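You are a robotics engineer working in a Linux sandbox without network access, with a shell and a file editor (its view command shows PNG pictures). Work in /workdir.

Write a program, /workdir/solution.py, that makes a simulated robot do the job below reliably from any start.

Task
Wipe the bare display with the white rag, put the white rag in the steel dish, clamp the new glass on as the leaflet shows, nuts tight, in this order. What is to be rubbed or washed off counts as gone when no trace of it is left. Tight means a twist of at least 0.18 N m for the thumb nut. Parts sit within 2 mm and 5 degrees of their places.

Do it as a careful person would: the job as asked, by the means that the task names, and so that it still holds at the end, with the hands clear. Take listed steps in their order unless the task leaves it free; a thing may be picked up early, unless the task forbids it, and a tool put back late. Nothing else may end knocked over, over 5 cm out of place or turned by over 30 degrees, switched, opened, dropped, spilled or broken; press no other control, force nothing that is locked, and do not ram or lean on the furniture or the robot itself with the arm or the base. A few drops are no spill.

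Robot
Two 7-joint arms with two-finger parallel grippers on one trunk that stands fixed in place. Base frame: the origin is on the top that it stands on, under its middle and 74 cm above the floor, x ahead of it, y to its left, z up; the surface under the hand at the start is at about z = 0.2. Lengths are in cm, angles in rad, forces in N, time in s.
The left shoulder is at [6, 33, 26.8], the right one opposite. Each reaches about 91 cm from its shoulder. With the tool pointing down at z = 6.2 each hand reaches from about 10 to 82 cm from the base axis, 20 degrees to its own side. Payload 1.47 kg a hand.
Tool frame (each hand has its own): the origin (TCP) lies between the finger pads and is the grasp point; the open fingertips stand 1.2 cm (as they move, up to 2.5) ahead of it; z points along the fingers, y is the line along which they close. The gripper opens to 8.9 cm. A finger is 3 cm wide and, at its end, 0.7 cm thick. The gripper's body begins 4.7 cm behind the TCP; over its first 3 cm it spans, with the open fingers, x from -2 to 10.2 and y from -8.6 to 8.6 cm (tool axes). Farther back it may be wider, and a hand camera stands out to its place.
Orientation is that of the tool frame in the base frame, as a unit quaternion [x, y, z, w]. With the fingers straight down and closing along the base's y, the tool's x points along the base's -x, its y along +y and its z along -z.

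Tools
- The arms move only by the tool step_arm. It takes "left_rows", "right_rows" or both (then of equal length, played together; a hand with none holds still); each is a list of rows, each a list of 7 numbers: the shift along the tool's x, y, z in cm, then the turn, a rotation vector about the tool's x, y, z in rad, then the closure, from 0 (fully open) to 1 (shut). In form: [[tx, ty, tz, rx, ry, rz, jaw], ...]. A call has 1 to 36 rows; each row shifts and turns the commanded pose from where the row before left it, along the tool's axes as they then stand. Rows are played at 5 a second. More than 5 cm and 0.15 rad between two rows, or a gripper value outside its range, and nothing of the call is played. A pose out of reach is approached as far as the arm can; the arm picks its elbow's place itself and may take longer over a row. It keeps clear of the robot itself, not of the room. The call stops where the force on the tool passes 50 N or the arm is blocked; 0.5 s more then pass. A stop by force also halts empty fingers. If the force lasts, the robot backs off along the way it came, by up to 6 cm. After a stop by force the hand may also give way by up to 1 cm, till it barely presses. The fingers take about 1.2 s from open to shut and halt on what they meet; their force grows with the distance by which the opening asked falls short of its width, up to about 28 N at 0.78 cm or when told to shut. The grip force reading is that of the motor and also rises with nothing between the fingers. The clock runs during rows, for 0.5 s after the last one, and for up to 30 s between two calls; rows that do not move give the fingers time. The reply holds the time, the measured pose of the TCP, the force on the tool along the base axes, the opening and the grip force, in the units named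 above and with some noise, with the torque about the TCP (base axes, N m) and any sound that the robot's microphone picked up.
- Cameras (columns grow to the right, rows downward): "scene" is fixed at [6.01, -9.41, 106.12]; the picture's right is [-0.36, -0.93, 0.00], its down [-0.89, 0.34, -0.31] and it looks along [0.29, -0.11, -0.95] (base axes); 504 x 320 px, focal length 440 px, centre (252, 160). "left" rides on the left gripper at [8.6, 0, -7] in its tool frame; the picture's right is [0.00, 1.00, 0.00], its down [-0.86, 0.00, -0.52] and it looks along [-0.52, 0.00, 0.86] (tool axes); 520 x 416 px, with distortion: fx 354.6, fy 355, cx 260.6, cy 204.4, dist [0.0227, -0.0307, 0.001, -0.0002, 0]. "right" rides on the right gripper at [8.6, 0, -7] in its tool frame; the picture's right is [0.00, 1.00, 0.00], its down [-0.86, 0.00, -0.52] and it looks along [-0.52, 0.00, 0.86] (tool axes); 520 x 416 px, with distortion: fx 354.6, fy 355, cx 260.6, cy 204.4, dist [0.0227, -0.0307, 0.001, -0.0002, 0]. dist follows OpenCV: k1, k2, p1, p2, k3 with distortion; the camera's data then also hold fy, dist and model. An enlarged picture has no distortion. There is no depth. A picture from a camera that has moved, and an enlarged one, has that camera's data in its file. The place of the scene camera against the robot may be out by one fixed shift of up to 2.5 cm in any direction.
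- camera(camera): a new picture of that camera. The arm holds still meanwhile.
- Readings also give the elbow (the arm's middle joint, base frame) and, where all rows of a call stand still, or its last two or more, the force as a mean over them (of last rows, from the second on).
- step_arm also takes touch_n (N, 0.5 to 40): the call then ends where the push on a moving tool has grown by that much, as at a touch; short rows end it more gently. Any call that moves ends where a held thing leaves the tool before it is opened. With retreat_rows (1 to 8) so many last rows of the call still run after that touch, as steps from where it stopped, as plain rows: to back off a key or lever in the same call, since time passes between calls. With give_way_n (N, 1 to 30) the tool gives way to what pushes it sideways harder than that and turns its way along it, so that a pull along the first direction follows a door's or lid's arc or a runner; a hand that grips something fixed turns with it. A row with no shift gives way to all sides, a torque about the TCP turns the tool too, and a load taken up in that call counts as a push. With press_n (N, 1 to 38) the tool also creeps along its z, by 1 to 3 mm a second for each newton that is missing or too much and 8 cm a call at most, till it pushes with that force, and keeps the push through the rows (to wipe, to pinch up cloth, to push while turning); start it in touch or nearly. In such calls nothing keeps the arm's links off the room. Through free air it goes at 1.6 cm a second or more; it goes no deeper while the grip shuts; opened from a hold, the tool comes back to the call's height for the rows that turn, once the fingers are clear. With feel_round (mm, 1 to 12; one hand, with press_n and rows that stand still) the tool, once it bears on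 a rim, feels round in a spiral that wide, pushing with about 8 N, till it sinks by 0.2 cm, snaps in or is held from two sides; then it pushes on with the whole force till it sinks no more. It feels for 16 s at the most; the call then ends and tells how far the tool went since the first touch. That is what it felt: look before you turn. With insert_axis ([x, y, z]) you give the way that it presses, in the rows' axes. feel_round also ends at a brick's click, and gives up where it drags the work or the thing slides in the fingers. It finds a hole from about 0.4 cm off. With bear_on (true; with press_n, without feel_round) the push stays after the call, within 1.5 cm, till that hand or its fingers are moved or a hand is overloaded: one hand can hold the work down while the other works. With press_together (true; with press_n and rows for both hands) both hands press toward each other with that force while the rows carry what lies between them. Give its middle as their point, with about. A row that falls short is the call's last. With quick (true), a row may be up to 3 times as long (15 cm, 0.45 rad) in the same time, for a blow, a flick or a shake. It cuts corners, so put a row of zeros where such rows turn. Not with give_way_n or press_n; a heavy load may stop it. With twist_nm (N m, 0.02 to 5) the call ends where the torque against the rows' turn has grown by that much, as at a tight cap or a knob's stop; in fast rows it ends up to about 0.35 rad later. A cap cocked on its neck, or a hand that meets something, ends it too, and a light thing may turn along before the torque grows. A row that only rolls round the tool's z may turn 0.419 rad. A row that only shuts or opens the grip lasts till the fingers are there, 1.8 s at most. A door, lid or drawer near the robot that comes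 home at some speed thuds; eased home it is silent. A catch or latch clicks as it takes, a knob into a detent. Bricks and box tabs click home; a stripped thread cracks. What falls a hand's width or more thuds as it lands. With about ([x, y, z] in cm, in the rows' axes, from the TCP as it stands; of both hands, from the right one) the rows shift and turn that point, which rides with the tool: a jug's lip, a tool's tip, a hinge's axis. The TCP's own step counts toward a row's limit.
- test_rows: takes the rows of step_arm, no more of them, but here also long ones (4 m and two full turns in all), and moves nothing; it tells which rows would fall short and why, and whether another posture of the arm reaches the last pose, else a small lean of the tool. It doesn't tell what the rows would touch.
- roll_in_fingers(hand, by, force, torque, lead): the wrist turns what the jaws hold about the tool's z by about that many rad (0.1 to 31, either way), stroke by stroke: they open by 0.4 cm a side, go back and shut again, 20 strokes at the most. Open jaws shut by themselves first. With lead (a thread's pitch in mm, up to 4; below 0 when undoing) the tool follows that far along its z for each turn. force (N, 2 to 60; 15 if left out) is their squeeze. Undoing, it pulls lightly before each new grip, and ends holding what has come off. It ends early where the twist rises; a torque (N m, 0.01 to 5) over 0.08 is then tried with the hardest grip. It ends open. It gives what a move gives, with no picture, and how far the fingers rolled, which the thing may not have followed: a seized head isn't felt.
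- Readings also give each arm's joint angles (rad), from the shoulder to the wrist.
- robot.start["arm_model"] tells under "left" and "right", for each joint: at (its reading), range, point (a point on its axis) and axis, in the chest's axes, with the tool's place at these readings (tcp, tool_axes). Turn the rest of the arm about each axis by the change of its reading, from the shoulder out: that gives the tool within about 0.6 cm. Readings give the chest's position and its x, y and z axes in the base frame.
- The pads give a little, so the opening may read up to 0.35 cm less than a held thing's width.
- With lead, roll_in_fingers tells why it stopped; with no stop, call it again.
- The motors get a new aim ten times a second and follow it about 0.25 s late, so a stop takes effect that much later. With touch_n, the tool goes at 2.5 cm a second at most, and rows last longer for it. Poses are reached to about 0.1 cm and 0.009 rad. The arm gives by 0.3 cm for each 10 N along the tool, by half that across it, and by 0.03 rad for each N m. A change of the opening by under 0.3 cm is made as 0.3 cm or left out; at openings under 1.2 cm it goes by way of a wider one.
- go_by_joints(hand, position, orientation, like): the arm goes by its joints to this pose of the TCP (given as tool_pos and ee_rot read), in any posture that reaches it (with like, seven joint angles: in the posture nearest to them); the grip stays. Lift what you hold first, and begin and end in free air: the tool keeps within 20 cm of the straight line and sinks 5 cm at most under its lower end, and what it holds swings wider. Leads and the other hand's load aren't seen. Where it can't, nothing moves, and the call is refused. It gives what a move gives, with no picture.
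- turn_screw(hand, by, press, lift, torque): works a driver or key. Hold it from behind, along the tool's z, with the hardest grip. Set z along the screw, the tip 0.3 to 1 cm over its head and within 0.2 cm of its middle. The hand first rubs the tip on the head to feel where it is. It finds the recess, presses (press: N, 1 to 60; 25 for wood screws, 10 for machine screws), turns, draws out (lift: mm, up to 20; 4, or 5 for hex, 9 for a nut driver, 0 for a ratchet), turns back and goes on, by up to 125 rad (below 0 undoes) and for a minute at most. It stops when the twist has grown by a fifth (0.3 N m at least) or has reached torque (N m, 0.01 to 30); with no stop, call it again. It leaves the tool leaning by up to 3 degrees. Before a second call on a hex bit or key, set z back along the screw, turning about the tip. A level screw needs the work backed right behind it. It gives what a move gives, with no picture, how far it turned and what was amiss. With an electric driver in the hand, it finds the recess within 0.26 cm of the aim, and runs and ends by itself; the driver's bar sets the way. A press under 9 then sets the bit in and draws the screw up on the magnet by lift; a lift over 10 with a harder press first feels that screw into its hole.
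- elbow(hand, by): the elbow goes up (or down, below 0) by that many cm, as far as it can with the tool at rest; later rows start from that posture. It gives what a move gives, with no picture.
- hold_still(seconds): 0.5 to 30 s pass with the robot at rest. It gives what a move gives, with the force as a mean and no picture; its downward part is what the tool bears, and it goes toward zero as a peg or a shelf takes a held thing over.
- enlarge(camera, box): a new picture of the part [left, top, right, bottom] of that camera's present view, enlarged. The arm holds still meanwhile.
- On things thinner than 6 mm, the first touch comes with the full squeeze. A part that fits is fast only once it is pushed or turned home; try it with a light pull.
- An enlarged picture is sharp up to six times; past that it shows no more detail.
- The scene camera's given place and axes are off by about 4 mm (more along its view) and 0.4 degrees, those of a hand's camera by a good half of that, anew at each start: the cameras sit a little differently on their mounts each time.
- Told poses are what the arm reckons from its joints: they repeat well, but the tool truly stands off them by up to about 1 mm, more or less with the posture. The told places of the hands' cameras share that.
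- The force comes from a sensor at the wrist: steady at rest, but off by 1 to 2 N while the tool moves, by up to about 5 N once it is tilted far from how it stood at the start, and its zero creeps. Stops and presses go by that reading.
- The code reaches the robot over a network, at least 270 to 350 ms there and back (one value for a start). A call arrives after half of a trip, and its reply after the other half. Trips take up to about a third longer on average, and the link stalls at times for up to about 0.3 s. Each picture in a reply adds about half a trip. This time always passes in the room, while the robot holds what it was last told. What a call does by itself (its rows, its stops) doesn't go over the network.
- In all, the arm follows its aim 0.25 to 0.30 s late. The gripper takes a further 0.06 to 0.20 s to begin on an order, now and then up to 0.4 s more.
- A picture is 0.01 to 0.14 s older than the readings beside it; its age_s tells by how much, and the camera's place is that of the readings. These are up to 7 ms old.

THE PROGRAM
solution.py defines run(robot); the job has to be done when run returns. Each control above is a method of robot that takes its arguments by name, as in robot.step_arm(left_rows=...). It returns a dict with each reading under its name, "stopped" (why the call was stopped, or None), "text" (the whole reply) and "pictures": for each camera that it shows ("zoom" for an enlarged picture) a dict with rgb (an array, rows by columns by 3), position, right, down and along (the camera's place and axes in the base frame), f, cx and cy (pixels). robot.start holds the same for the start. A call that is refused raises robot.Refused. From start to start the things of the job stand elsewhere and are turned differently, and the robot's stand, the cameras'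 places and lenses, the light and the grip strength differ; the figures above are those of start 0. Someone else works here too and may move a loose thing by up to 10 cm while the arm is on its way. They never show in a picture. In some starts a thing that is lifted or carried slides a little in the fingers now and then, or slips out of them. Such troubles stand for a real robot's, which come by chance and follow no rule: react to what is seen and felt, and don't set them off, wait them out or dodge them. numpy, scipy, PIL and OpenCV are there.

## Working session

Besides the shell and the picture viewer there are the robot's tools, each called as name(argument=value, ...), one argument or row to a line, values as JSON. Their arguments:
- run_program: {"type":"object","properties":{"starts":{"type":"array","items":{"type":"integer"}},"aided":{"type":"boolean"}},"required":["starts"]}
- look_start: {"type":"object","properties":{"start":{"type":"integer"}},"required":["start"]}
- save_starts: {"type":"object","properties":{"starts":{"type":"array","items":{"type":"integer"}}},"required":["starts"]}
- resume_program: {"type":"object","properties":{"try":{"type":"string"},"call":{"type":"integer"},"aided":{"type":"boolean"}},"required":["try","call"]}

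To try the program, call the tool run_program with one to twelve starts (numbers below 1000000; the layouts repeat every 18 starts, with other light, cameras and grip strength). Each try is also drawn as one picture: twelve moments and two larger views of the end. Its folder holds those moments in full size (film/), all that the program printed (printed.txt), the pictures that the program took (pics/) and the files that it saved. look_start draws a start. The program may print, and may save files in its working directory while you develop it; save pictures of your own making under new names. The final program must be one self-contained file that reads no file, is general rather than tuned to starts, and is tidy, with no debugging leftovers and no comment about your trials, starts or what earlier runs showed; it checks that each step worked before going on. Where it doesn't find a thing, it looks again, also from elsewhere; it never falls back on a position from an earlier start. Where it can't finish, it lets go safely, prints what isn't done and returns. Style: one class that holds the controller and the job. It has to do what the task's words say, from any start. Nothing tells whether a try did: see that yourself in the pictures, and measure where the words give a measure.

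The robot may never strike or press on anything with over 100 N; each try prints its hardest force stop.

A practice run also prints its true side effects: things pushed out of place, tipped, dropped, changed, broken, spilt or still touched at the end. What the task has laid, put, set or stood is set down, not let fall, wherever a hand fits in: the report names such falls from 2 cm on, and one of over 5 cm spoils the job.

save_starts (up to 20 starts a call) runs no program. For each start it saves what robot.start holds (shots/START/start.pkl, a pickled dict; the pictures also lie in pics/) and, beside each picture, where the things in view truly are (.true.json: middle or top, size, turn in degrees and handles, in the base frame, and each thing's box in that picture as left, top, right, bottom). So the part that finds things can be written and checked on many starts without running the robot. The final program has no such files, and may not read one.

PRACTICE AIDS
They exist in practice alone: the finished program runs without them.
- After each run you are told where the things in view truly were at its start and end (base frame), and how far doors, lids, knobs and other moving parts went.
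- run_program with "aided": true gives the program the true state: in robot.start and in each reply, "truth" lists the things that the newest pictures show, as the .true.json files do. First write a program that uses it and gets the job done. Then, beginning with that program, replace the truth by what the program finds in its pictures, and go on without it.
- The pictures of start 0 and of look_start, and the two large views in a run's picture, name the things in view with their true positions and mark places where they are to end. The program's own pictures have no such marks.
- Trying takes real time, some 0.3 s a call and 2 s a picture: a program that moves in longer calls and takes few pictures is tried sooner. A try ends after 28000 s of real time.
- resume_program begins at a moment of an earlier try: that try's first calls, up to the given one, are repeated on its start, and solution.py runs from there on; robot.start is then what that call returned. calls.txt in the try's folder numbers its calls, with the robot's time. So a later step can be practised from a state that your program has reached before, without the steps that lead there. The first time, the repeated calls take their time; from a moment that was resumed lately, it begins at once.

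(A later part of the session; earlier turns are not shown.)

```bash
cd /workdir && cat src/b_sight.py
```

```text
# ---------------------------------------------------------------------- pictures


def ramp(value, low, high):
    return np.clip((value - low) / (high - low), 0, 1)


def sample(image, pixels):
    """The image's values at these pixels; 0 outside."""
    flat = np.asarray(pixels, np.float32)
    if flat.ndim != 3:
        flat = flat.reshape(-1, 1, 2)
    values = np.concatenate([cv2.remap(image, flat[first:first + 30000], None, cv2.INTER_LINEAR)
                             for first in range(0, len(flat), 30000)])
    return values.reshape(np.shape(pixels)[:-1] + image.shape[2:])


def tints(rgb):
    """log(red / green), log(blue / green) and log(green) of each pixel."""
    red, green, blue = np.log(cv2.GaussianBlur(rgb, (0, 0), 0.8) + 4).transpose(2, 0, 1)
    return red - green, blue - green, green


def colour_cast(rgb):
    """The camera's tint, judged by the mat; None if too little of the mat shows."""
    red, blue, green = tints(rgb)
    mat = (red < -0.4) & (blue > 0) & (blue < 0.42) & (green > 3.5)
    return np.array([np.median(red[mat]), np.median(blue[mat])]) - MAT_TINT if mat.mean() > 0.15 else None


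def colour_maps(view):
    """For each colour by which things are told apart, how much each pixel has of it (0 to 1)."""
    red, blue, green = tints(view.rgb)
    red, blue = red - np.float32(view.cast[0]), blue - np.float32(view.cast[1])
    small = cv2.resize(np.where(view.free > 0, green, np.median(green)), None, fx=0.25, fy=0.25)
    ground = cv2.medianBlur((small * 40).astype(np.uint8), 41).astype(np.float32) / 40
    light = green - cv2.resize(ground, green.shape[::-1])
    span = int(np.clip(2.5 * view.focal[0] / view.camera[2, 3], 15, 70)) | 1
    shade = green - cv2.resize(cv2.morphologyEx(small, cv2.MORPH_CLOSE, np.ones((span, span))), green.shape[::-1])
    grey = ramp(np.hypot(red, blue), 0.5, 0.25)
    azure = ramp(blue + 0.27 * red, 0.08, 0.2)
    return {"red": ramp(red, 0.35, 0.7) * ramp(blue, -0.85, -0.6),
            "brass": ramp(blue, -0.35, -0.6) * ramp(red, 0.7, 0.55),
            "orange": ramp(red, 0.3, 0.55) * ramp(blue, -0.5, -0.75),
            "blue": azure * ramp(light, -1.6, -1.2),
            "mat": ramp(red, -0.3, -0.55) * (1 - azure),
            "grey": grey * ramp(light, -0.9, -0.5),
            "cloth": grey * ramp(red - blue, 0.04, 0.11) * ramp(light, -0.9, -0.5),
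            "white": grey * ramp(light, 0.0, 0.3),
            "dark": grey * ramp(shade, -0.35, -0.75),
            "black": ramp(shade, -0.8, -1.5)}


def hide(view, points):
    """Take what a solid with these corners covers out of the view."""
    ahead = apply(inverse(view.camera), points)[:, 2] > 1.0
    if ahead.sum() > 2:
        pixels = np.clip(project(view, np.asarray(points)[ahead]), -5000, 5000)
        cv2.fillConvexPoly(view.free, cv2.convexHull(pixels.astype(np.int32)), 0.0)


def from_above(views, colour, z, window, cell):
    """A colour's map on the level z, merged from the views. What none of them shows is filled in."""
    x, y = np.meshgrid(np.arange(window[0], window[2], cell), np.arange(window[1], window[3], cell))
    points = np.stack([x, y, np.full_like(x, z)], -1)
    total, weights = np.zeros(x.shape, np.float32), np.zeros(x.shape, np.float32)
    for view in views:
        pixels = project(view, points)
        distance = np.linalg.norm(points - view.camera[:3, 3], axis=-1)
        weight = (sample(view.free, pixels) > 0.99) * (40 / distance).astype(np.float32) ** 8
        total += weight * sample(view.colours[colour], pixels)
        weights += weight
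    nearest = distance_transform_edt(weights == 0, return_distances=False, return_indices=True)
    return (total / np.maximum(weights, 1e-6))[tuple(nearest)]


def stencil(polygons, heading, cell):
    """A filter that gives the mean just inside a shape less the mean just outside it."""
    half = int((max(np.linalg.norm(corners, axis=1).max() for corners in polygons) + 1) / cell)
    fine = np.zeros((4 * (2 * half + 1),) * 2, np.uint8)
    turn = level(0, 0, 0, heading)[:2, :2]
    cv2.fillPoly(fine, [np.round(((corners @ turn.T / cell + half) * 4 + 1.5) * 8).astype(np.int32)
                        for corners in polygons], 1, shift=3)
    bands = []
    for region, start, end in ((fine, 0.04, 0.7), (1 - fine, 0.15, 0.7)):
        depth = cv2.distanceTransform(region, cv2.DIST_L2, 3) * cell / 4
        band = cv2.resize(((depth > start) & (depth < end)).astype(np.float32), None, fx=0.25, fy=0.25,
                          interpolation=cv2.INTER_AREA)
        bands.append(band / band.sum())
    return bands[0] - bands[1]


def matches(views, patches, z, headings, window, cell, most):
    """The level poses at which coloured shapes match the views best, as (score, pose)."""
    maps = [from_above(views, colour, z, window, cell) for colour, _ in patches]
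    best, turns = np.full(maps[0].shape, -1.0, np.float32), np.zeros(maps[0].shape)
    for heading in headings:
        score = sum(cv2.filter2D(value, -1, stencil(polygons, heading, cell), borderType=cv2.BORDER_REPLICATE)
                    for value, (_, polygons) in zip(maps, patches)) / len(patches)
        turns[score > best] = heading
        best = np.maximum(best, score)
    found = []
    for _ in range(most):
        row, column = np.unravel_index(best.argmax(), best.shape)
        found.append((float(best[row, column]),
                      level(window[0] + column * cell, window[1] + row * cell, z, turns[row, column])))
        cv2.circle(best, (int(column), int(row)), int(1.8 / cell), -1.0, -1)
    return found


def visible_edges(view, kind, pose):
    """The points of a thing's edges that the camera sees, in its own frame, with their directions.

    Where a side shows, its foot is the outline and its top a crease, which is fainter.
    """
    points, normals = kind.points.copy(), kind.normals
    towards = apply(inverse(pose), view.camera[:3, 3]) - points
    lean = (towards * normals).sum(1) / np.linalg.norm(towards, axis=1)
    side = lean * kind.wall * pixels_per_cm(view, pose) * (np.arange(len(points)) < kind.rim)
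    crease = side > 2.5
    points[(side > 0) & ~crease, 2] -= kind.wall
    feet = points[crease] - (0, 0, kind.wall)
    return np.r_[points, feet], np.r_[normals, normals[crease]], np.r_[crease, np.zeros(len(feet), bool)]


def edge_pixels(view, pose, points, normals):
    """Where edge points are seen, and the direction across the edge in the picture."""
    pixels = project(view, apply(pose, points))
    along = project(view, apply(pose, points + 0.01 * np.cross((0, 0, 1), normals))) - pixels
    return pixels, along[:, ::-1] * (1, -1) / np.linalg.norm(along, axis=1, keepdims=True)


def pixels_per_cm(view, pose):
    return view.focal[0] / max(apply(inverse(view.camera), pose[:3, 3])[2], 3.0)


def best_of(view, kind, pose, moves, blur):
    """Of the pose's variants, the one whose edges lie on the most edges of the picture."""
    points, normals, crease = visible_edges(view, kind, pose)
    across = edge_pixels(view, pose, points, normals)[1]
    sigma = max(1.0, blur * pixels_per_cm(view, pose))
    smooth = cv2.GaussianBlur(view.rgb, (0, 0), sigma)
    scale = sigma * 2.5 / (smooth.mean(2, keepdims=True) + 15) * view.free[..., None]
    right, down = (cv2.Sobel(smooth, -1, dx, 1 - dx, scale=1 / 8) * scale for dx in (1, 0))
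    poses = pose @ np.array(moves)
    pixels = project(view, points @ poses[:, :3, :3].transpose(0, 2, 1) + poses[:, None, :3, 3])
    step = np.linalg.norm(sample(right, pixels) * across[:, :1] + sample(down, pixels) * across[:, 1:], axis=-1)
    return poses[(step / (step + 0.4) @ np.where(crease, 0.5, 1.0)).argmax()]


def find_edges(view, kind, pose, reach):
    """Look across each model edge for the picture's edge, up to reach cm away."""
    points, normals, crease = visible_edges(view, kind, pose)
    pixels, across = edge_pixels(view, pose, points, normals)
    reach = max(1.5, reach * pixels_per_cm(view, pose))
    offsets = np.arange(-np.ceil(reach) - 2, np.ceil(reach) + 2.1, 0.5)
    lines = pixels[:, None] + offsets[None, :, None] * across[:, None]
    aside = across[:, None, ::-1] * (1, -1)
    profile = sum(sample(view.smooth, lines + shift * aside) for shift in (-1.5, 0, 1.5)) / 3
    step = np.linalg.norm((profile[:, 4:] - profile[:, :-4]) @ kind.channels, axis=-1)
    step /= profile.mean((1, 2))[:, None] + 15
    offsets = offsets[2:-2]
    peak = (step[:, 1:-1] >= step[:, :-2]) & (step[:, 1:-1] > step[:, 2:])
    merit = peak * np.sqrt(step[:, 1:-1]) * np.exp(-(offsets[1:-1] / reach) ** 2)
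    rows, at = np.arange(len(points)), merit.argmax(1) + 1
    before, top, after = (step[rows, at + shift] for shift in (-1, 0, 1))
    offset = offsets[at] + 0.25 * (before - after) / np.minimum(before - 2 * top + after, -1e-6)
    seen = sample(view.free, lines).min(1) > 0.99
    strength = seen * (merit.max(1) > 0) * ramp(top, 0.04, 0.25) * np.where(crease, 0.4, 1.0)
    return Record(points=points, across=across, found=pixels + offset[:, None] * across, offset=offset,
                  weight=strength, seen=seen, crease=crease)


def misfit(view, pose, edges, camera=None):
    return ((project(view, apply(pose, edges.points), camera) - edges.found) * edges.across).sum(1)


def adjust(errors, weights, values, spread, slack):
    """Robust least squares for values that are expected within spread of zero."""
    for _ in range(3):
        error = errors(values)
        slopes = np.transpose([(errors(values + 1e-4 * unit) - error) / 1e-4 for unit in np.eye(len(values))])
        weight = weights / (1 + (error / slack) ** 2) ** 2 / slack ** 2 / 4
        values = values - np.linalg.solve(slopes.T * weight @ slopes + np.diag(spread ** -2.0),
                                          slopes.T @ (weight * error) + values / spread ** 2)
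    return values


def fit(views, kind, guess, spread, start=None):
    """Refine a thing's pose on the views' edges. spread: how far off the guess may be (x, y, z, turns).

    Returns the pose, the share of its edges in view and the share of those that the pictures bear out.
    """
    def pose_of(values):
        return guess @ frame(values[:3], values[3:])

    offset = np.eye(4) if start is None else inverse(guess) @ start
    values, scale = np.r_[offset[:3, 3], turn_of(offset)], pixels_per_cm(views[0], guess)
    for reach in (0.25, 0.15, 0.08, 0.05):
        edges = [find_edges(view, kind, pose_of(values), reach) for view in views]
        values = adjust(lambda v: np.concatenate([misfit(view, pose_of(v), e) for view, e in zip(views, edges)]),
                        np.concatenate([e.weight for e in edges]), values, np.array(spread),
                        max(0.7, 0.5 * reach * scale))
    edges = [find_edges(view, kind, pose_of(values), 0.05) for view in views]
    seen = np.concatenate([e.seen[~e.crease] for e in edges])
    borne = np.concatenate([((e.weight > 0.2) & (np.abs(e.offset) < max(1.0, 0.05 * scale)))[~e.crease]
                            for e in edges])
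    return Record(kind=kind, pose=pose_of(values), seen=seen.mean(), support=borne.sum() / max(seen.sum(), 1))


def rags_in(views, window, z):
    """Patches of cloth of the rag's size, folded or spread."""
    cloth = from_above(views, "cloth", z + 1.3, window, 0.2)
    mask = cv2.morphologyEx((cloth > 0.6).astype(np.uint8), cv2.MORPH_OPEN, np.ones((7, 7)))
    found = []
    for outline in cv2.findContours(mask, cv2.RETR_EXTERNAL, cv2.CHAIN_APPROX_NONE)[0]:
        middle, sides, degrees = cv2.minAreaRect(outline)
        area = cv2.contourArea(outline) * 0.2 ** 2
        if 12 < area < 75 and max(sides) * 0.2 < 13:
            pose = level(*(np.array(middle) * 0.2 + window[:2]), z, np.radians(degrees + 90 * (sides[1] > sides[0])))
            rim = apply(pose, np.c_[slab(max(sides) * 0.2, min(sides) * 0.2, 1.0), np.full(20, 1.3)])
            found.append(Record(kind=SPREAD_RAG if area > 38 else RAG, pose=pose, area=area,
                                score=cloth[cv2.fillPoly(0 * mask, [outline], 1) > 0].mean(),
                                support=area / np.prod(sides) / 0.2 ** 2,
                                seen=max(sample(view.free, project(view, rim)).mean() for view in views)))
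    return found


def sightings(views, kind, near=None, reach=None, most=1, any_turn=True):
    """The likeliest places of a kind of thing, anywhere on the bench or within reach of a pose."""
    window, cell, z = BENCH, 0.2, kind.rests
    if near is not None:
        half = reach + np.hypot(*kind.size[:2]) / 2 + 1
        window, z = (*(near[:2, 3] - half), *(near[:2, 3] + half)), near[2, 3]
        cell = float(np.clip(half / 90, 0.06, 0.2))
    if kind.soft:
        return rags_in(views, window, z)
    step = 0.5 / max(kind.size)
    if not kind.period:
        headings = [0.0]
    else:
        headings = np.arange(0, kind.period, step) if any_turn else heading_of(near) + np.arange(-3, 4) * step
    found = []
    for score, pose in matches(views, kind.patches, z + kind.size[2], headings, window, cell, most):
        pose = at_height(pose, z)
        view = min(views, key=lambda v: 100 * (1 - find_edges(v, kind, pose, 0.1).seen.mean())
                   + np.linalg.norm(v.camera[:3, 3] - pose[:3, 3]))
        found.append(fit([view], kind, pose, (0.3, 0.3, 0.15, 0.02, 0.02, 0.1)))
        found[-1].score = score
    return found


def refound(view, kind, last):
    """A thing's pose by its edges alone, close to where it last was; for when glare hides its colour."""
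    shifts = np.arange(-0.72, 0.73, 0.12)
    moves = [level(x, y, 0, turn) for x in shifts for y in shifts for turn in ((-0.03, 0, 0.03) if kind.period else (0,))]
    return fit([view], kind, best_of(view, kind, last, moves, 0.08), (0.3, 0.3, 0.15, 0.02, 0.02, 0.05))


def face_of(views, pose):
    """The brightness of the display's face, 20 cells a cm. The darkest view counts, which removes glare."""
    x, y = np.meshgrid(np.arange(-5.2, 5.6, 0.05), np.arange(-2.5, 2.5, 0.05))
    faces = []
    for view in views:
        pixels = project(view, apply(refound(view, DISPLAY, pose).pose, np.stack([x, y, 0 * x + DISPLAY.size[2]], -1)))
        faces.append(np.where(sample(view.free, pixels) > 0.99, sample(view.rgb.mean(2), pixels), 255))
    return np.min([cv2.GaussianBlur(face.astype(np.float32), (0, 0), 3) for face in faces], 0)


def smear_left(before, after):
    """How much of the smear's mottled pattern still shows on the face where it shows most (0 to 1)."""
    old, new = (face - cv2.GaussianBlur(face, (0, 0), 10) for face in (before, after))
    plain = cv2.dilate(np.maximum(before / 2, after), np.ones((21, 21))) < 50
    shared, whole = (cv2.GaussianBlur(plain * old * other, (0, 0), 16) for other in (new, old))
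    return float((shared / (whole + 0.5 * whole.mean() + 0.1)).max())


def held_pose(view, kind, expected):
    """How a thing sits between the fingers, where it may have slid or tipped."""
    about = frame((*apply(inverse(expected), view.tool[:3, 3])[:2], kind.size[2] / 2))
    rolls = (0,) if kind.period else (-0.24, -0.12, 0, 0.12, 0.24)
    pitches = np.arange(-5, 6) * min(0.06, 0.3 / kind.size[0])
    moves = [frame((x, 0, z)) @ about @ frame(turn=(roll, pitch, 0)) @ inverse(about)
             for x in np.arange(-1, 1.01, 0.1) for z in (-0.4, -0.2, 0, 0.2) for pitch in pitches for roll in rolls]
    spread = (0.5, 0.15, 0.15, 0.02 if kind.period else 0.1, 0.1, 0.02)
    found = [fit([view], kind, expected, spread, start) for start in (None, best_of(view, kind, expected, moves, 0.05))]
    return found[1] if found[1].support > found[0].support + 0.03 else found[0]


def calibrate(views, bed):
    """From views of the jig's bed from opposite sides: where it lies and how the camera sits on the hand."""
    def unpack(values):
        return bed @ level(values[0], values[1], 0, values[2]), frame(values[3:6], values[6:])

    def errors(values):
        pose, mount = unpack(values)
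        return np.concatenate([misfit(view, pose, e, mounted(view, mount)) for view, e in zip(views, edges)])

    values, spread = np.zeros(9), np.array([1.0, 1.0, 0.1, 0.3, 0.3, 0.3, 0.006, 0.006, 0.006])
    edges = [find_edges(view, BED, sightings([view], BED, bed, 2.0, any_turn=False)[0].pose, 0.05) for view in views]
    for slack in (20.0, 6.0, 2.0, 0.7):
        values = adjust(errors, np.concatenate([e.weight for e in edges]), values, spread, slack)
        for view in views:
            view.camera = mounted(view, unpack(values)[1])
        edges = [find_edges(view, BED, unpack(values)[0], min(0.4, slack / 10)) for view in views]
    agree = np.abs(errors(values))[np.concatenate([e.seen for e in edges])] < 1.5
    return *unpack(values), agree.mean()
```

```bash
cd /workdir && cat src/c_motion.py src/d_vision.py
```

```text
class Job:
    """The controller of both arms and the job that it carries out."""

    def __init__(self, robot):
        self.robot = robot
        self.state = dict(robot.start)
        self.chest = np.eye(4)
        self.chest[:3, :3] = np.transpose(self.state["chest axes"])
        self.chest[:3, 3] = self.state["chest position"]
        self.links = {hand: self.read_links(self.state["arm_model"][hand]) for hand in HANDS}
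        self.postures = {}
        self.aim = {hand: self.tool(hand) for hand in HANDS}
        self.opening = dict.fromkeys(HANDS, FULL_OPENING)
        self.load = dict.fromkeys(HANDS)
        self.mount = {hand: np.eye(4) for hand in HANDS}
        self.cast = {hand: np.zeros(2) for hand in HANDS}
        self.jig = {}
        self.leaflet = self.mat = self.rest = self.smear = None
        self.things = []

    # ------------------------------------------------------------------ readings

    def call(self, control, **arguments):
        """Use a control, keep its readings and raise the alarm if a hand has lost its load."""
        reply = getattr(self.robot, control)(**arguments)
        self.state.update(reply)
        for hand, thing in self.load.items():
            if thing is not None and self.width(hand) < self.opening[hand] + 0.2:
                thing.pose = at_height(flat(self.tool(hand) @ thing.in_hand), MAT)
                self.load[hand], self.aim[hand] = None, self.tool(hand)
                raise RuntimeError(f"the {thing.kind.name} slipped out of the fingers")
        return reply

    def tool(self, hand):
        turn = Rotation.from_quat(self.state[hand + "_ee_rot"]).as_rotvec()
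        return frame(self.state[hand + "_tool_pos"], turn)

    def joints(self, hand):
        return np.array(self.state[hand + "_joint angles"], float)

    def width(self, hand):
        return self.state[hand + "_width"]

    def style(self, hand):
        return "folded" if abs(self.joints(hand)[4]) > np.pi / 2 else "upright"

    # ------------------------------------------------------------------ kinematics

    def read_links(self, model):
        axes = np.array(model["axis"]) @ self.chest[:3, :3].T
        home = frame(model["tcp"], Rotation.from_matrix(np.transpose(model["tool_axes"])).as_rotvec())
        return Record(zero=np.array(model["at"]), limits=np.array(model["range"]), home=self.chest @ home,
                      points=apply(self.chest, model["point"]),
                      axes=axes / np.linalg.norm(axes, axis=1, keepdims=True))

    def chain(self, hand, joints):
        """The tool's pose at these joint angles, and a point on and the direction of each axis."""
        links = self.links[hand]
        turn, shift, points, axes = np.eye(3), np.zeros(3), [], []
        for point, axis, angle in zip(links.points, links.axes, joints - links.zero):
            points.append(turn @ point + shift)
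            axes.append(turn @ axis)
            turn = turn @ cv2.Rodrigues(axis * angle)[0]
            shift = points[-1] - turn @ point
        moved = np.eye(4)
        moved[:3, :3], moved[:3, 3] = turn, shift
        return moved @ links.home, np.array(points), np.array(axes)

    def polar(self, hand, pose):
        """Distance and bearing of a pose from the arm's column."""
        x, y = pose[:2, 3] - self.links[hand].points[0, :2]
        return np.hypot(x, y), np.arctan2(y, x)

    def from_polar(self, hand, radius, bearing, z):
        x, y = self.links[hand].points[0, :2] + radius * np.array([np.cos(bearing), np.sin(bearing)])
        return pointing_down(x, y, z, bearing)

    def solve(self, hand, pose, joints, twist):
        """Joint angles for the pose, from a guess, with the forearm's twist held; None if out of reach."""
        joints = np.array(joints, float)
        for _ in range(25):
            tool, points, axes = self.chain(hand, joints)
            turn = cv2.Rodrigues(pose[:3, :3] @ tool[:3, :3].T)[0].ravel()
            error = np.r_[(pose[:3, 3] - tool[:3, 3]) / 20, turn, twist - joints[4]]
            if np.abs(error).max() < 1e-3:
                return joints
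            jacobian = np.r_[np.cross(axes, tool[:3, 3] - points).T / 20, axes.T, np.eye(7)[4:5]]
            step = np.linalg.solve(jacobian.T @ jacobian + 1e-4 * np.eye(7), jacobian.T @ error)
            joints += step * min(1.0, 0.5 / np.abs(step).max())
        return None

    def posture(self, hand, style, pose):
        """The joint angles with which the arm takes a pose in that style; None if it cannot."""
        key = (hand, style, *np.round(pose[:3, 3] * 2), *np.round(pose[:3, 2], 2))
        if key not in self.postures:
            self.postures[key] = self.arm_posture(hand, style, pose)
        if self.postures[key] is None:
            return None
        joints = self.postures[key].copy()
        roll = self.chain(hand, joints)[0][:3, :3].T @ pose[:3, 0]
        axis = self.links[hand].axes[6] @ self.links[hand].home[:3, 2]
        joints[6] = wrap(joints[6] + np.sign(axis) * np.arctan2(roll[1], roll[0]))
        return joints if abs(joints[6]) < self.links[hand].limits[6, 1] - 0.15 else None

    def arm_posture(self, hand, style, pose):
        radius, bearing = self.polar(hand, pose)
        swing = bearing * np.sign(self.links[hand].axes[0, 2])
        if style == "folded":
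            seed, twists = [swing + 0.7, 0.6, -1.0, 1.9, -2.5, -0.95, 0.0], (-2.5, -2.25, -2.75)
        else:
            seed, twists = [swing, 0.0, 0.0, 2.2, 0.0, 0.9, 0.0], (np.interp(radius, (24, 34), (-0.6, 0)),)
        low, high = self.links[hand].limits[:6].T
        for twist in twists:
            joints = seed
            for share in (0.0, 0.5):
                on_the_way = self.from_polar(hand, 40 + share * (radius - 40), bearing, pose[2, 3])
                joints = None if joints is None else self.solve(hand, on_the_way, joints, twist)
            if joints is not None:
                roll = self.chain(hand, joints)[0][:3, :3].T @ pose[:3, 0]
                unrolled = pose @ frame(turn=(0, 0, -np.arctan2(roll[1], roll[0])))
                joints = self.solve(hand, unrolled, joints, twist)
            if joints is not None and np.all((joints[:6] > low + 0.05) & (joints[:6] < high - 0.05)):
                if joints[3] > 0.62:
                    return joints
        return None

    def clearance(self, hand, joints, opening, load=None):
        """The least distance of arm, hand and load from columns, mast, wall and leaflet."""
        tool, points, _ = self.chain(hand, joints)
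        side = opening / 2
        balls = [(0, 0, -9, 4.5), (9.5, 0, -8.5, 3.5), (4.5, 0, -11, 3.0)]
        for sign in (-1, 1):
            balls += [(0, sign * (side + 2.2), -5, 2.0), (0, sign * (side + 0.6), fingertip(opening) - 1, 1.2)]
        if load is not None:
            half = load.kind.size[0] / 2
            reach = np.arange(0, half, 3.0)
            balls += [(*apply(load.in_hand, (x, 0, 0)), 2.0) for x in np.r_[reach - half + 1, half - 1 - reach]]
        balls = np.array(balls, float)
        centres, radii = apply(tool, balls[:, :3]), balls[:, 3]
        gaps = [np.hypot(*(centres[:, :2] - self.links[other].points[0, :2]).T) - radii - COLUMN_RADIUS
                for other in HANDS]
        centres = np.r_[centres, points[[3, 5, 6]], [(points[3] + points[5]) / 2]]
        radii = np.r_[radii, 7.0, 5.5, 4.5, 6.0]
        x, y, z = centres.T
        gaps.append(np.hypot(x + 2, y) - radii - 4)
        gaps.append(np.maximum(np.hypot(np.maximum(x - 7, 0), y) - 3, z - 9) - radii)
        wall = self.jig["right"][1, 3] - WALL_FROM_JIG if self.jig else -76.0
        gaps.append(y - wall - radii)
        if self.leaflet is not None:
            along, deep, high = apply(inverse(self.leaflet), centres).T
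            outside = np.array([np.abs(along) - LEAFLET.width / 2, high - LEAFLET.height,
                                high * np.cos(LEAFLET.slope) - deep * np.sin(LEAFLET.slope)])
            gaps.append(np.hypot(np.maximum(outside[0], 0), np.maximum(outside[1:].max(0), 0))
                        + np.minimum(outside.max(0), 0) - radii - 0.7)
        return float(np.concatenate(gaps).min())

    def room_at(self, arm, pose, opening, load=None):
        """The clearance with which the arm takes a pose and the hovering pose above it."""
        room = np.inf
        for z in {pose[2, 3], max(pose[2, 3], HOVER)}:
            joints = self.posture(*arm, at_height(pose, z))
            if joints is None:
                return -np.inf
            room = min(room, self.clearance(arm[0], joints, opening, load))
        return room

    # ------------------------------------------------------------------ moving

    def path_is_clear(self, hand, start, end):
        """Whether the straight way in joint space stays clear and does not sag."""
        opening, load = self.width(hand), self.load[hand]
        floor = min(HOVER, *(self.chain(hand, joints)[0][2, 3] for joints in (start, end))) - 0.6
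        needed = min(0.5, *(self.clearance(hand, joints, opening, load) for joints in (start, end))) - 0.3
        for share in np.linspace(0, 1, 4 + int(np.abs(end - start).max() / 0.12))[1:-1]:
            joints = start + share * (end - start)
            tool = self.chain(hand, joints)[0]
            dip = 0 if load is None else abs(tool[2, 0]) * load.kind.size[0] / 2
            if tool[2, 3] - dip < floor or self.clearance(hand, joints, opening, load) < needed:
                return False
        return True

    def route(self, hand, style, start, end):
        """Postures that lead from start to end: straight, or by way of a roomier place."""
        if self.path_is_clear(hand, start, end):
            return [end]
        first, last = (self.chain(hand, joints)[0] for joints in (start, end))
        (r0, b0), (r1, b1) = self.polar(hand, first), self.polar(hand, last)
        top = max(first[2, 3], last[2, 3])
        for rise in (1.5, 5.0, 10.0):
            for radius in ((r0 + r1) / 2, 32.0, 26.0, 38.0):
                for stops in ([((b0 + b1) / 2, 0.5)], [(b0, 0), (b1, 1)], [(b0, 0), (b0, 1), (b1, 1)],
                              [(b0, 0), (b1, 0), (b1, 1)]):
                    way = [self.posture(hand, style, self.from_polar(hand, radius, bearing, top + rise))
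                           for bearing, _ in stops]
                    if any(joints is None for joints in way):
                        continue
                    for joints, (_, share) in zip(way, stops):
                        joints[6] = start[6] + share * (end[6] - start[6])
                    way = [start, *way, end]
                    roomy = all(self.clearance(hand, joints, self.width(hand), self.load[hand]) > 0.5
                                for joints in way[1:-1])
                    if roomy and all(self.path_is_clear(hand, a, b) for a, b in zip(way, way[1:])):
                        return way[1:]
        return None

    def hop(self, hand, joints, pose=None):
        """Go to a posture by the joints, in pieces if it is far. False if the robot refuses."""
        start = self.joints(hand)
        pieces = int(np.abs(joints - start)[[0, 1, 3, 4, 5]].max() / 1.3) + 1
        for piece in range(1, pieces + 1):
            like = start + (joints - start) * piece / pieces
            aim = pose if piece == pieces and pose is not None else self.chain(hand, like)[0]
            try:
                reply = self.call("go_by_joints", hand=hand, position=aim[:3, 3].tolist(), like=like.tolist(),
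                                  orientation=Rotation.from_matrix(aim[:3, :3]).as_quat().tolist())
            except self.robot.Refused:
                return False
            self.aim[hand] = self.tool(hand) if reply["stopped"] else aim
            if reply["stopped"]:
                return False
        return True

    def change_style(self, hand, style):
        """Fold or unfold the wrist, high up in the open."""
        station = self.from_polar(hand, 32.0, -0.25, 33.0) @ frame(turn=(0, 0, -1.3))
        if not self.travel((hand, self.style(hand)), station):
            return False
        start, end = self.joints(hand), self.posture(hand, style, station)
        return all(self.hop(hand, start + share * (end - start)) for share in (0.3, 0.7, 1.0))

    def travel(self, arm, pose):
        """Bring the tool to a pose in free air, over the top of everything. False if there is no way."""
        hand, style = arm
        end = self.posture(hand, style, pose)
        if end is None:
            return False
        self.rise(hand)
        if style != self.style(hand) and not self.change_style(hand, style):
            return False
        way = self.route(hand, style, self.joints(hand), end)
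        if way is None:
            return False
        return all(self.hop(hand, joints) for joints in way[:-1]) and self.hop(hand, end, pose)

    def rise(self, hand):
        if self.tool(hand)[2, 3] < HOVER - 0.5:
            self.slide(hand, at_height(self.aim[hand], HOVER))

    def go(self, arm, pose):
        """Send the other arm out of the way and this one to a pose in free air."""
        self.park("left" if arm[0] == "right" else "right")
        if not self.travel(arm, pose):
            raise RuntimeError(f"the {arm[0]} arm could not get to its place")

    def park(self, hand):
        """Take the arm, and a folded arm's elbow too, out of the other one's way."""
        style = self.style(hand)
        place = pointing_down(*PARKING[hand, style], 0.0)
        if apart(self.tool(hand), place) < 2:
            return
        if not self.travel((hand, style), place):
            self.rise(hand)
        elif style == "folded":
            tucked = self.solve(hand, place, self.joints(hand), -2.85)
            if tucked is not None:
                self.hop(hand, tucked, place)

    def rows(self, hand, start, end, step):
        """Rows for step_arm that lead straight from one pose to another."""
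        shift, turn = end[:3, 3] - start[:3, 3], turn_of(inverse(start) @ end)
        count = int(max(1, np.ceil(np.linalg.norm(shift) / step), np.ceil(np.linalg.norm(turn) / 0.12)))
        jaw = float(np.clip(1 - self.opening[hand] / FULL_OPENING, 0, 1))
        axes = [(start @ frame(turn=turn * row / count))[:3, :3] for row in range(count)]
        return [[*map(float, shift @ turned / count), *map(float, turn / count), jaw] for turned in axes]

    def slide(self, hand, pose, step=2.0, **options):
        """Move the tool straight to a pose; returns why it stopped on the way, if it did.

        The rows start from the commanded pose, which is steadier than the measured one.
        """
        start, stopped = self.aim[hand], None
        rows = self.rows(hand, start, pose, step)
        while rows and not stopped:
            stopped = self.call("step_arm", **{hand + "_rows": rows[:36]}, **options)["stopped"]
            rows = rows[36:]
        way, got = pose[:3, 3] - start[:3, 3], self.tool(hand)[:3, 3]
        if stopped:
            pose = frame(way * (way @ (got - pose[:3, 3])) / max(way @ way, 1e-9)) @ pose
        self.aim[hand] = pose if np.linalg.norm(got - pose[:3, 3]) < 0.4 else self.tool(hand)
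        return stopped

    def lower(self, hand, z, step=0.2, force=4.0):
        """Sink to a height, or till the tool touches something; returns whether it did."""
        return bool(self.slide(hand, at_height(self.aim[hand], z), step, touch_n=force))

    def grip(self, hand, opening):
        """Move the fingers and return the opening at which they end."""
        self.opening[hand] = opening
        self.slide(hand, self.aim[hand])
        return self.width(hand)

    # ------------------------------------------------------------------ looking

    def look(self, hand):
        """A picture from the hand's camera."""
        view = Record(hand=hand, tool=self.tool(hand), opening=self.width(hand))
        picture = self.robot.camera(camera=hand)["pictures"][hand]
        axes = np.transpose([picture["right"], picture["down"], picture["along"]])
        view.told = frame(picture["position"], Rotation.from_matrix(axes).as_rotvec())
        view.focal = np.array([picture["f"], picture.get("fy", picture["f"])])
        view.centre = np.array([picture["cx"], picture["cy"]]) - 0.5
        view.lens = np.array(picture.get("dist", np.zeros(5)), float)
        view.rgb = np.asarray(picture["rgb"], np.float32)
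        view.arms = {side: self.chain(side, self.joints(side))[:2] for side in HANDS}
        return self.develop(view)

    def develop(self, view):
        """Work out what a view needs before things are looked for in it."""
        view.camera = mounted(view, self.mount[view.hand])
        view.smooth = cv2.GaussianBlur(view.rgb, (0, 0), 0.7)
        view.free = np.ones(view.rgb.shape[:2], np.float32)
        load = self.load[view.hand]
        if load is None or load.kind.soft:
            self.hide_robot(view)
        if load is not None and load.kind.soft:
            hide(view, apply(view.tool, [(x, y, z) for x in (-3, 4) for y in (-1.6, 1.6) for z in (-3, 3.6)]))
        if self.leaflet is not None:
            hide(view, apply(self.leaflet, [(x * LEAFLET.width / 2, z / np.tan(LEAFLET.slope) + y, z)
                                            for x in np.linspace(-1.03, 1.03, 9) for y in (0, 6)
                                            for z in np.linspace(0, LEAFLET.height, 6)]))
        cast = colour_cast(view.rgb)
        view.cast = self.cast[view.hand] = self.cast[view.hand] if cast is None else cast
        view.colours = colour_maps(view)
        return view

    @staticmethod
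    def hide_robot(view):
        """Take the hand's own fingers, the columns and the other arm out of a view."""
        side, tip = view.opening / 2 - 0.25, fingertip(view.opening) + 0.25
        for sign in (-1, 1):
            hide(view, apply(view.tool, [(x, sign * (side + y), z) for x in (-1.8, 1.8) for y, z in
                                         ((0, tip), (1.3, tip), (0, -5), (5, -5), (2.6, tip - 4))]))
        cube = np.array(np.meshgrid(*[(-1, 1)] * 3)).reshape(3, -1).T
        for hand, (tool, points) in view.arms.items():
            hide(view, [(*(points[0, :2] + corner), z) for corner in disc(2 * COLUMN_RADIUS - 1, sides=12)
                        for z in (0, 2)])
            if hand != view.hand:
                hide(view, apply(tool, cube * (7, 9, 9) + (4, 0, -6)))
                for a, b in ((3, 5), (5, 6)):
                    hide(view, np.r_[points[a] + 5 * cube, points[b] + 5 * cube])

    def look_from(self, x, y, z, heading):
        """A picture from above a place, with whichever arm gets there; None if none does."""
        for turn in (0.0, 0.8, -0.8, 1.6, -1.6):
            pose = pointing_down(x, y, z, heading + turn)
            for arm in sorted(ARMS, key=lambda arm: (arm[0] == "left") != (y > -10)):
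                load = self.load[arm[0]]
                if load is not None and arm[1] != self.style(arm[0]):
                    continue
                if self.room_at(arm, pose, self.width(arm[0]), load) > 0.5:
                    self.park("left" if arm[0] == "right" else "right")
                    if self.travel(arm, pose):
                        return self.look(arm[0])
        return None

    # ------------------------------------------------------------------ finding things

    def survey(self):
        """Look over the bench and note where the leaflet, the mat and the things of the job are."""
        views = [view for view in (self.look_from(*place, np.pi / 2) for place in LOOKOUTS) if view]
        if not views:
            raise RuntimeError("the bench could not be looked over")
        foot = [("grey", [slab(LEAFLET.width, 2.0) + (0, 1)])]
        score, pose = matches(views, foot, MAT, np.radians(np.arange(-125, -54, 2.0)), (36, -70, 66, 20), 0.25, 1)[0]
        self.leaflet = at_height(pose, 0.0) if score > 0.3 else None
        views = [self.develop(view) for view in views]
        blue = cv2.erode((from_above(views, "mat", MAT, BENCH, 0.5) > 0.8).astype(np.uint8), np.ones((5, 5)))
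        self.mat = cv2.convexHull((np.argwhere(blue)[:, ::-1] * 0.5 + BENCH[:2]).astype(np.float32))
        self.things = [Record(kind=kind, pose=None, hint=None, bumps=[]) for kind in
                       (BED, DISH, RAG, DISPLAY, GLASS, GUIDE, PAD, PLATE, WASHER, WASHER, NUT, NUT)]
        for thing in self.things:
            self.spot(thing, views)
        for thing in self.things:
            if thing.pose is None:
                self.search(thing)
        display, glass = (self.all_of(kind)[0].pose for kind in (DISPLAY, GLASS))
        self.rest = level(*(display[:3, 3] + glass[:3, 3]) / 2, heading_of(display) + np.pi / 2)

    def all_of(self, kind):
        return [thing for thing in self.things if thing.kind.name == kind.name]

    def spot(self, thing, views, reach=None, any_turn=True, heights=()):
        """Look for a thing in the views, everywhere or within reach of its last place; note where it is."""
        kind = thing.kind
        alike = [other.pose for other in self.things if other is not thing and other.pose is not None
                 and other.kind.patches[0][0] == kind.patches[0][0]]
        starts = [None] if reach is None else [at_height(thing.pose, z) for z in heights or [thing.pose[2, 3]]]
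        found = [seen for near in starts for seen in sightings(views, kind, near, reach, 1 + len(alike), any_turn)
                 if seen.seen > 0.4 and all(apart(seen.pose, pose) > 1.5 for pose in alike)]
        best = max(found, key=lambda seen: seen.score + seen.support, default=None)
        sure = best is not None and best.score + best.support > kind.sure
        if not any_turn and not kind.soft:
            again = refound(views[0], kind, thing.pose)
            if again.seen > 0.4 and again.support > max(0.8, best.support + 0.05 if sure else 0):
                best, sure = again, True
        if sure:
            thing.kind, thing.pose = best.kind, best.pose
        thing.hint = best.pose if not sure and best is not None and best.score > 0.5 else None
        return sure

    def heights_for(self, thing):
        """The levels on which a thing may have come to lie."""
        heights = {MAT, thing.kind.rests}
        if self.jig and apart(thing.pose, self.jig["right"]) < 16:
            heights |= {JIG_TOP, max(other.pose[2, 3] + other.kind.size[2] for other in self.things
                                     if apart(other.pose, self.jig["right"]) < 1 and other is not thing)}
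        return sorted(heights)

    def search(self, thing):
        """Look for a thing from above its last place and what resembles it, then from all over the bench."""
        places, tried = list(LOOKOUTS + MORE_LOOKOUTS), []
        if thing.pose is not None:
            x, y = thing.pose[:2, 3]
            places = [(x, y, 22.0)] + sorted(places, key=lambda place: np.hypot(place[0] - x, place[1] - y))
        while places:
            if thing.hint is not None and len(tried) < 4 and all(apart(thing.hint, hint) > 3 for hint in tried):
                tried.append(thing.hint)
                places.insert(0, (*thing.hint[:2, 3], 16.0))
            place = places.pop(0)
            for heading in (np.pi / 2, -np.pi / 2):
                view = self.look_from(*place, heading)
                if view is None:
                    continue
                if thing.pose is not None and self.spot(thing, [view], 14.0, heights=self.heights_for(thing)):
                    return
                if self.spot(thing, [view]):
                    return
        raise RuntimeError(f"the {thing.kind.name} was not found")

    def still_there(self, thing, view):
        """Whether a view shows a thing where it last was. If not, it is sought and its new place noted."""
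        kind, before = thing.kind, thing.pose
        if self.spot(thing, [view], 1.0, any_turn=False):
            turn = np.sin(heading_of(thing.pose) - heading_of(before)) if thing.kind.period else 0.0
            return apart(thing.pose, before) < 1.0 and abs(turn) < 0.2 and thing.kind is kind
        if not self.spot(thing, [view], 12.0, heights=self.heights_for(thing)):
            self.search(thing)
        return False

    def measure_jig(self, arm):
        """Look at the jig's bed from both ends: this gives its place and how the camera sits on the hand."""
        hand, bed = arm[0], self.all_of(BED)[0]
        views = []
        for turn in (0.0, np.pi):
            for back, z in ((0.0, HOVER), (9.0, 17.0)):
                pose = at_height(flat(bed.pose), z) @ pointing_down(0, 0, 0, turn) @ frame((back, 0, 0))
                if self.room_at(arm, pose, self.width(hand)) > 0:
                    self.go(arm, pose)
                    views.append(self.look(hand))
        if len(views) < 3:
            raise RuntimeError(f"the {hand} arm cannot look at the jig")
        pose, mount, agreement = calibrate(views, at_height(flat(bed.pose), BED.rests))
        if agreement < 0.6:
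            self.search(bed)
            raise RuntimeError("the jig could not be measured")
        mark = [sum(sample(view.colours["orange"], project(view, apply(pose, side * JIG_MARK))).sum()
                    for view in views) for side in (1, -1)]
        bed.pose = pose @ level(0, 0, 0, 0.0 if mark[0] > mark[1] else np.pi)
        self.jig[hand], self.mount[hand] = at_height(bed.pose, 0.0), mount
```

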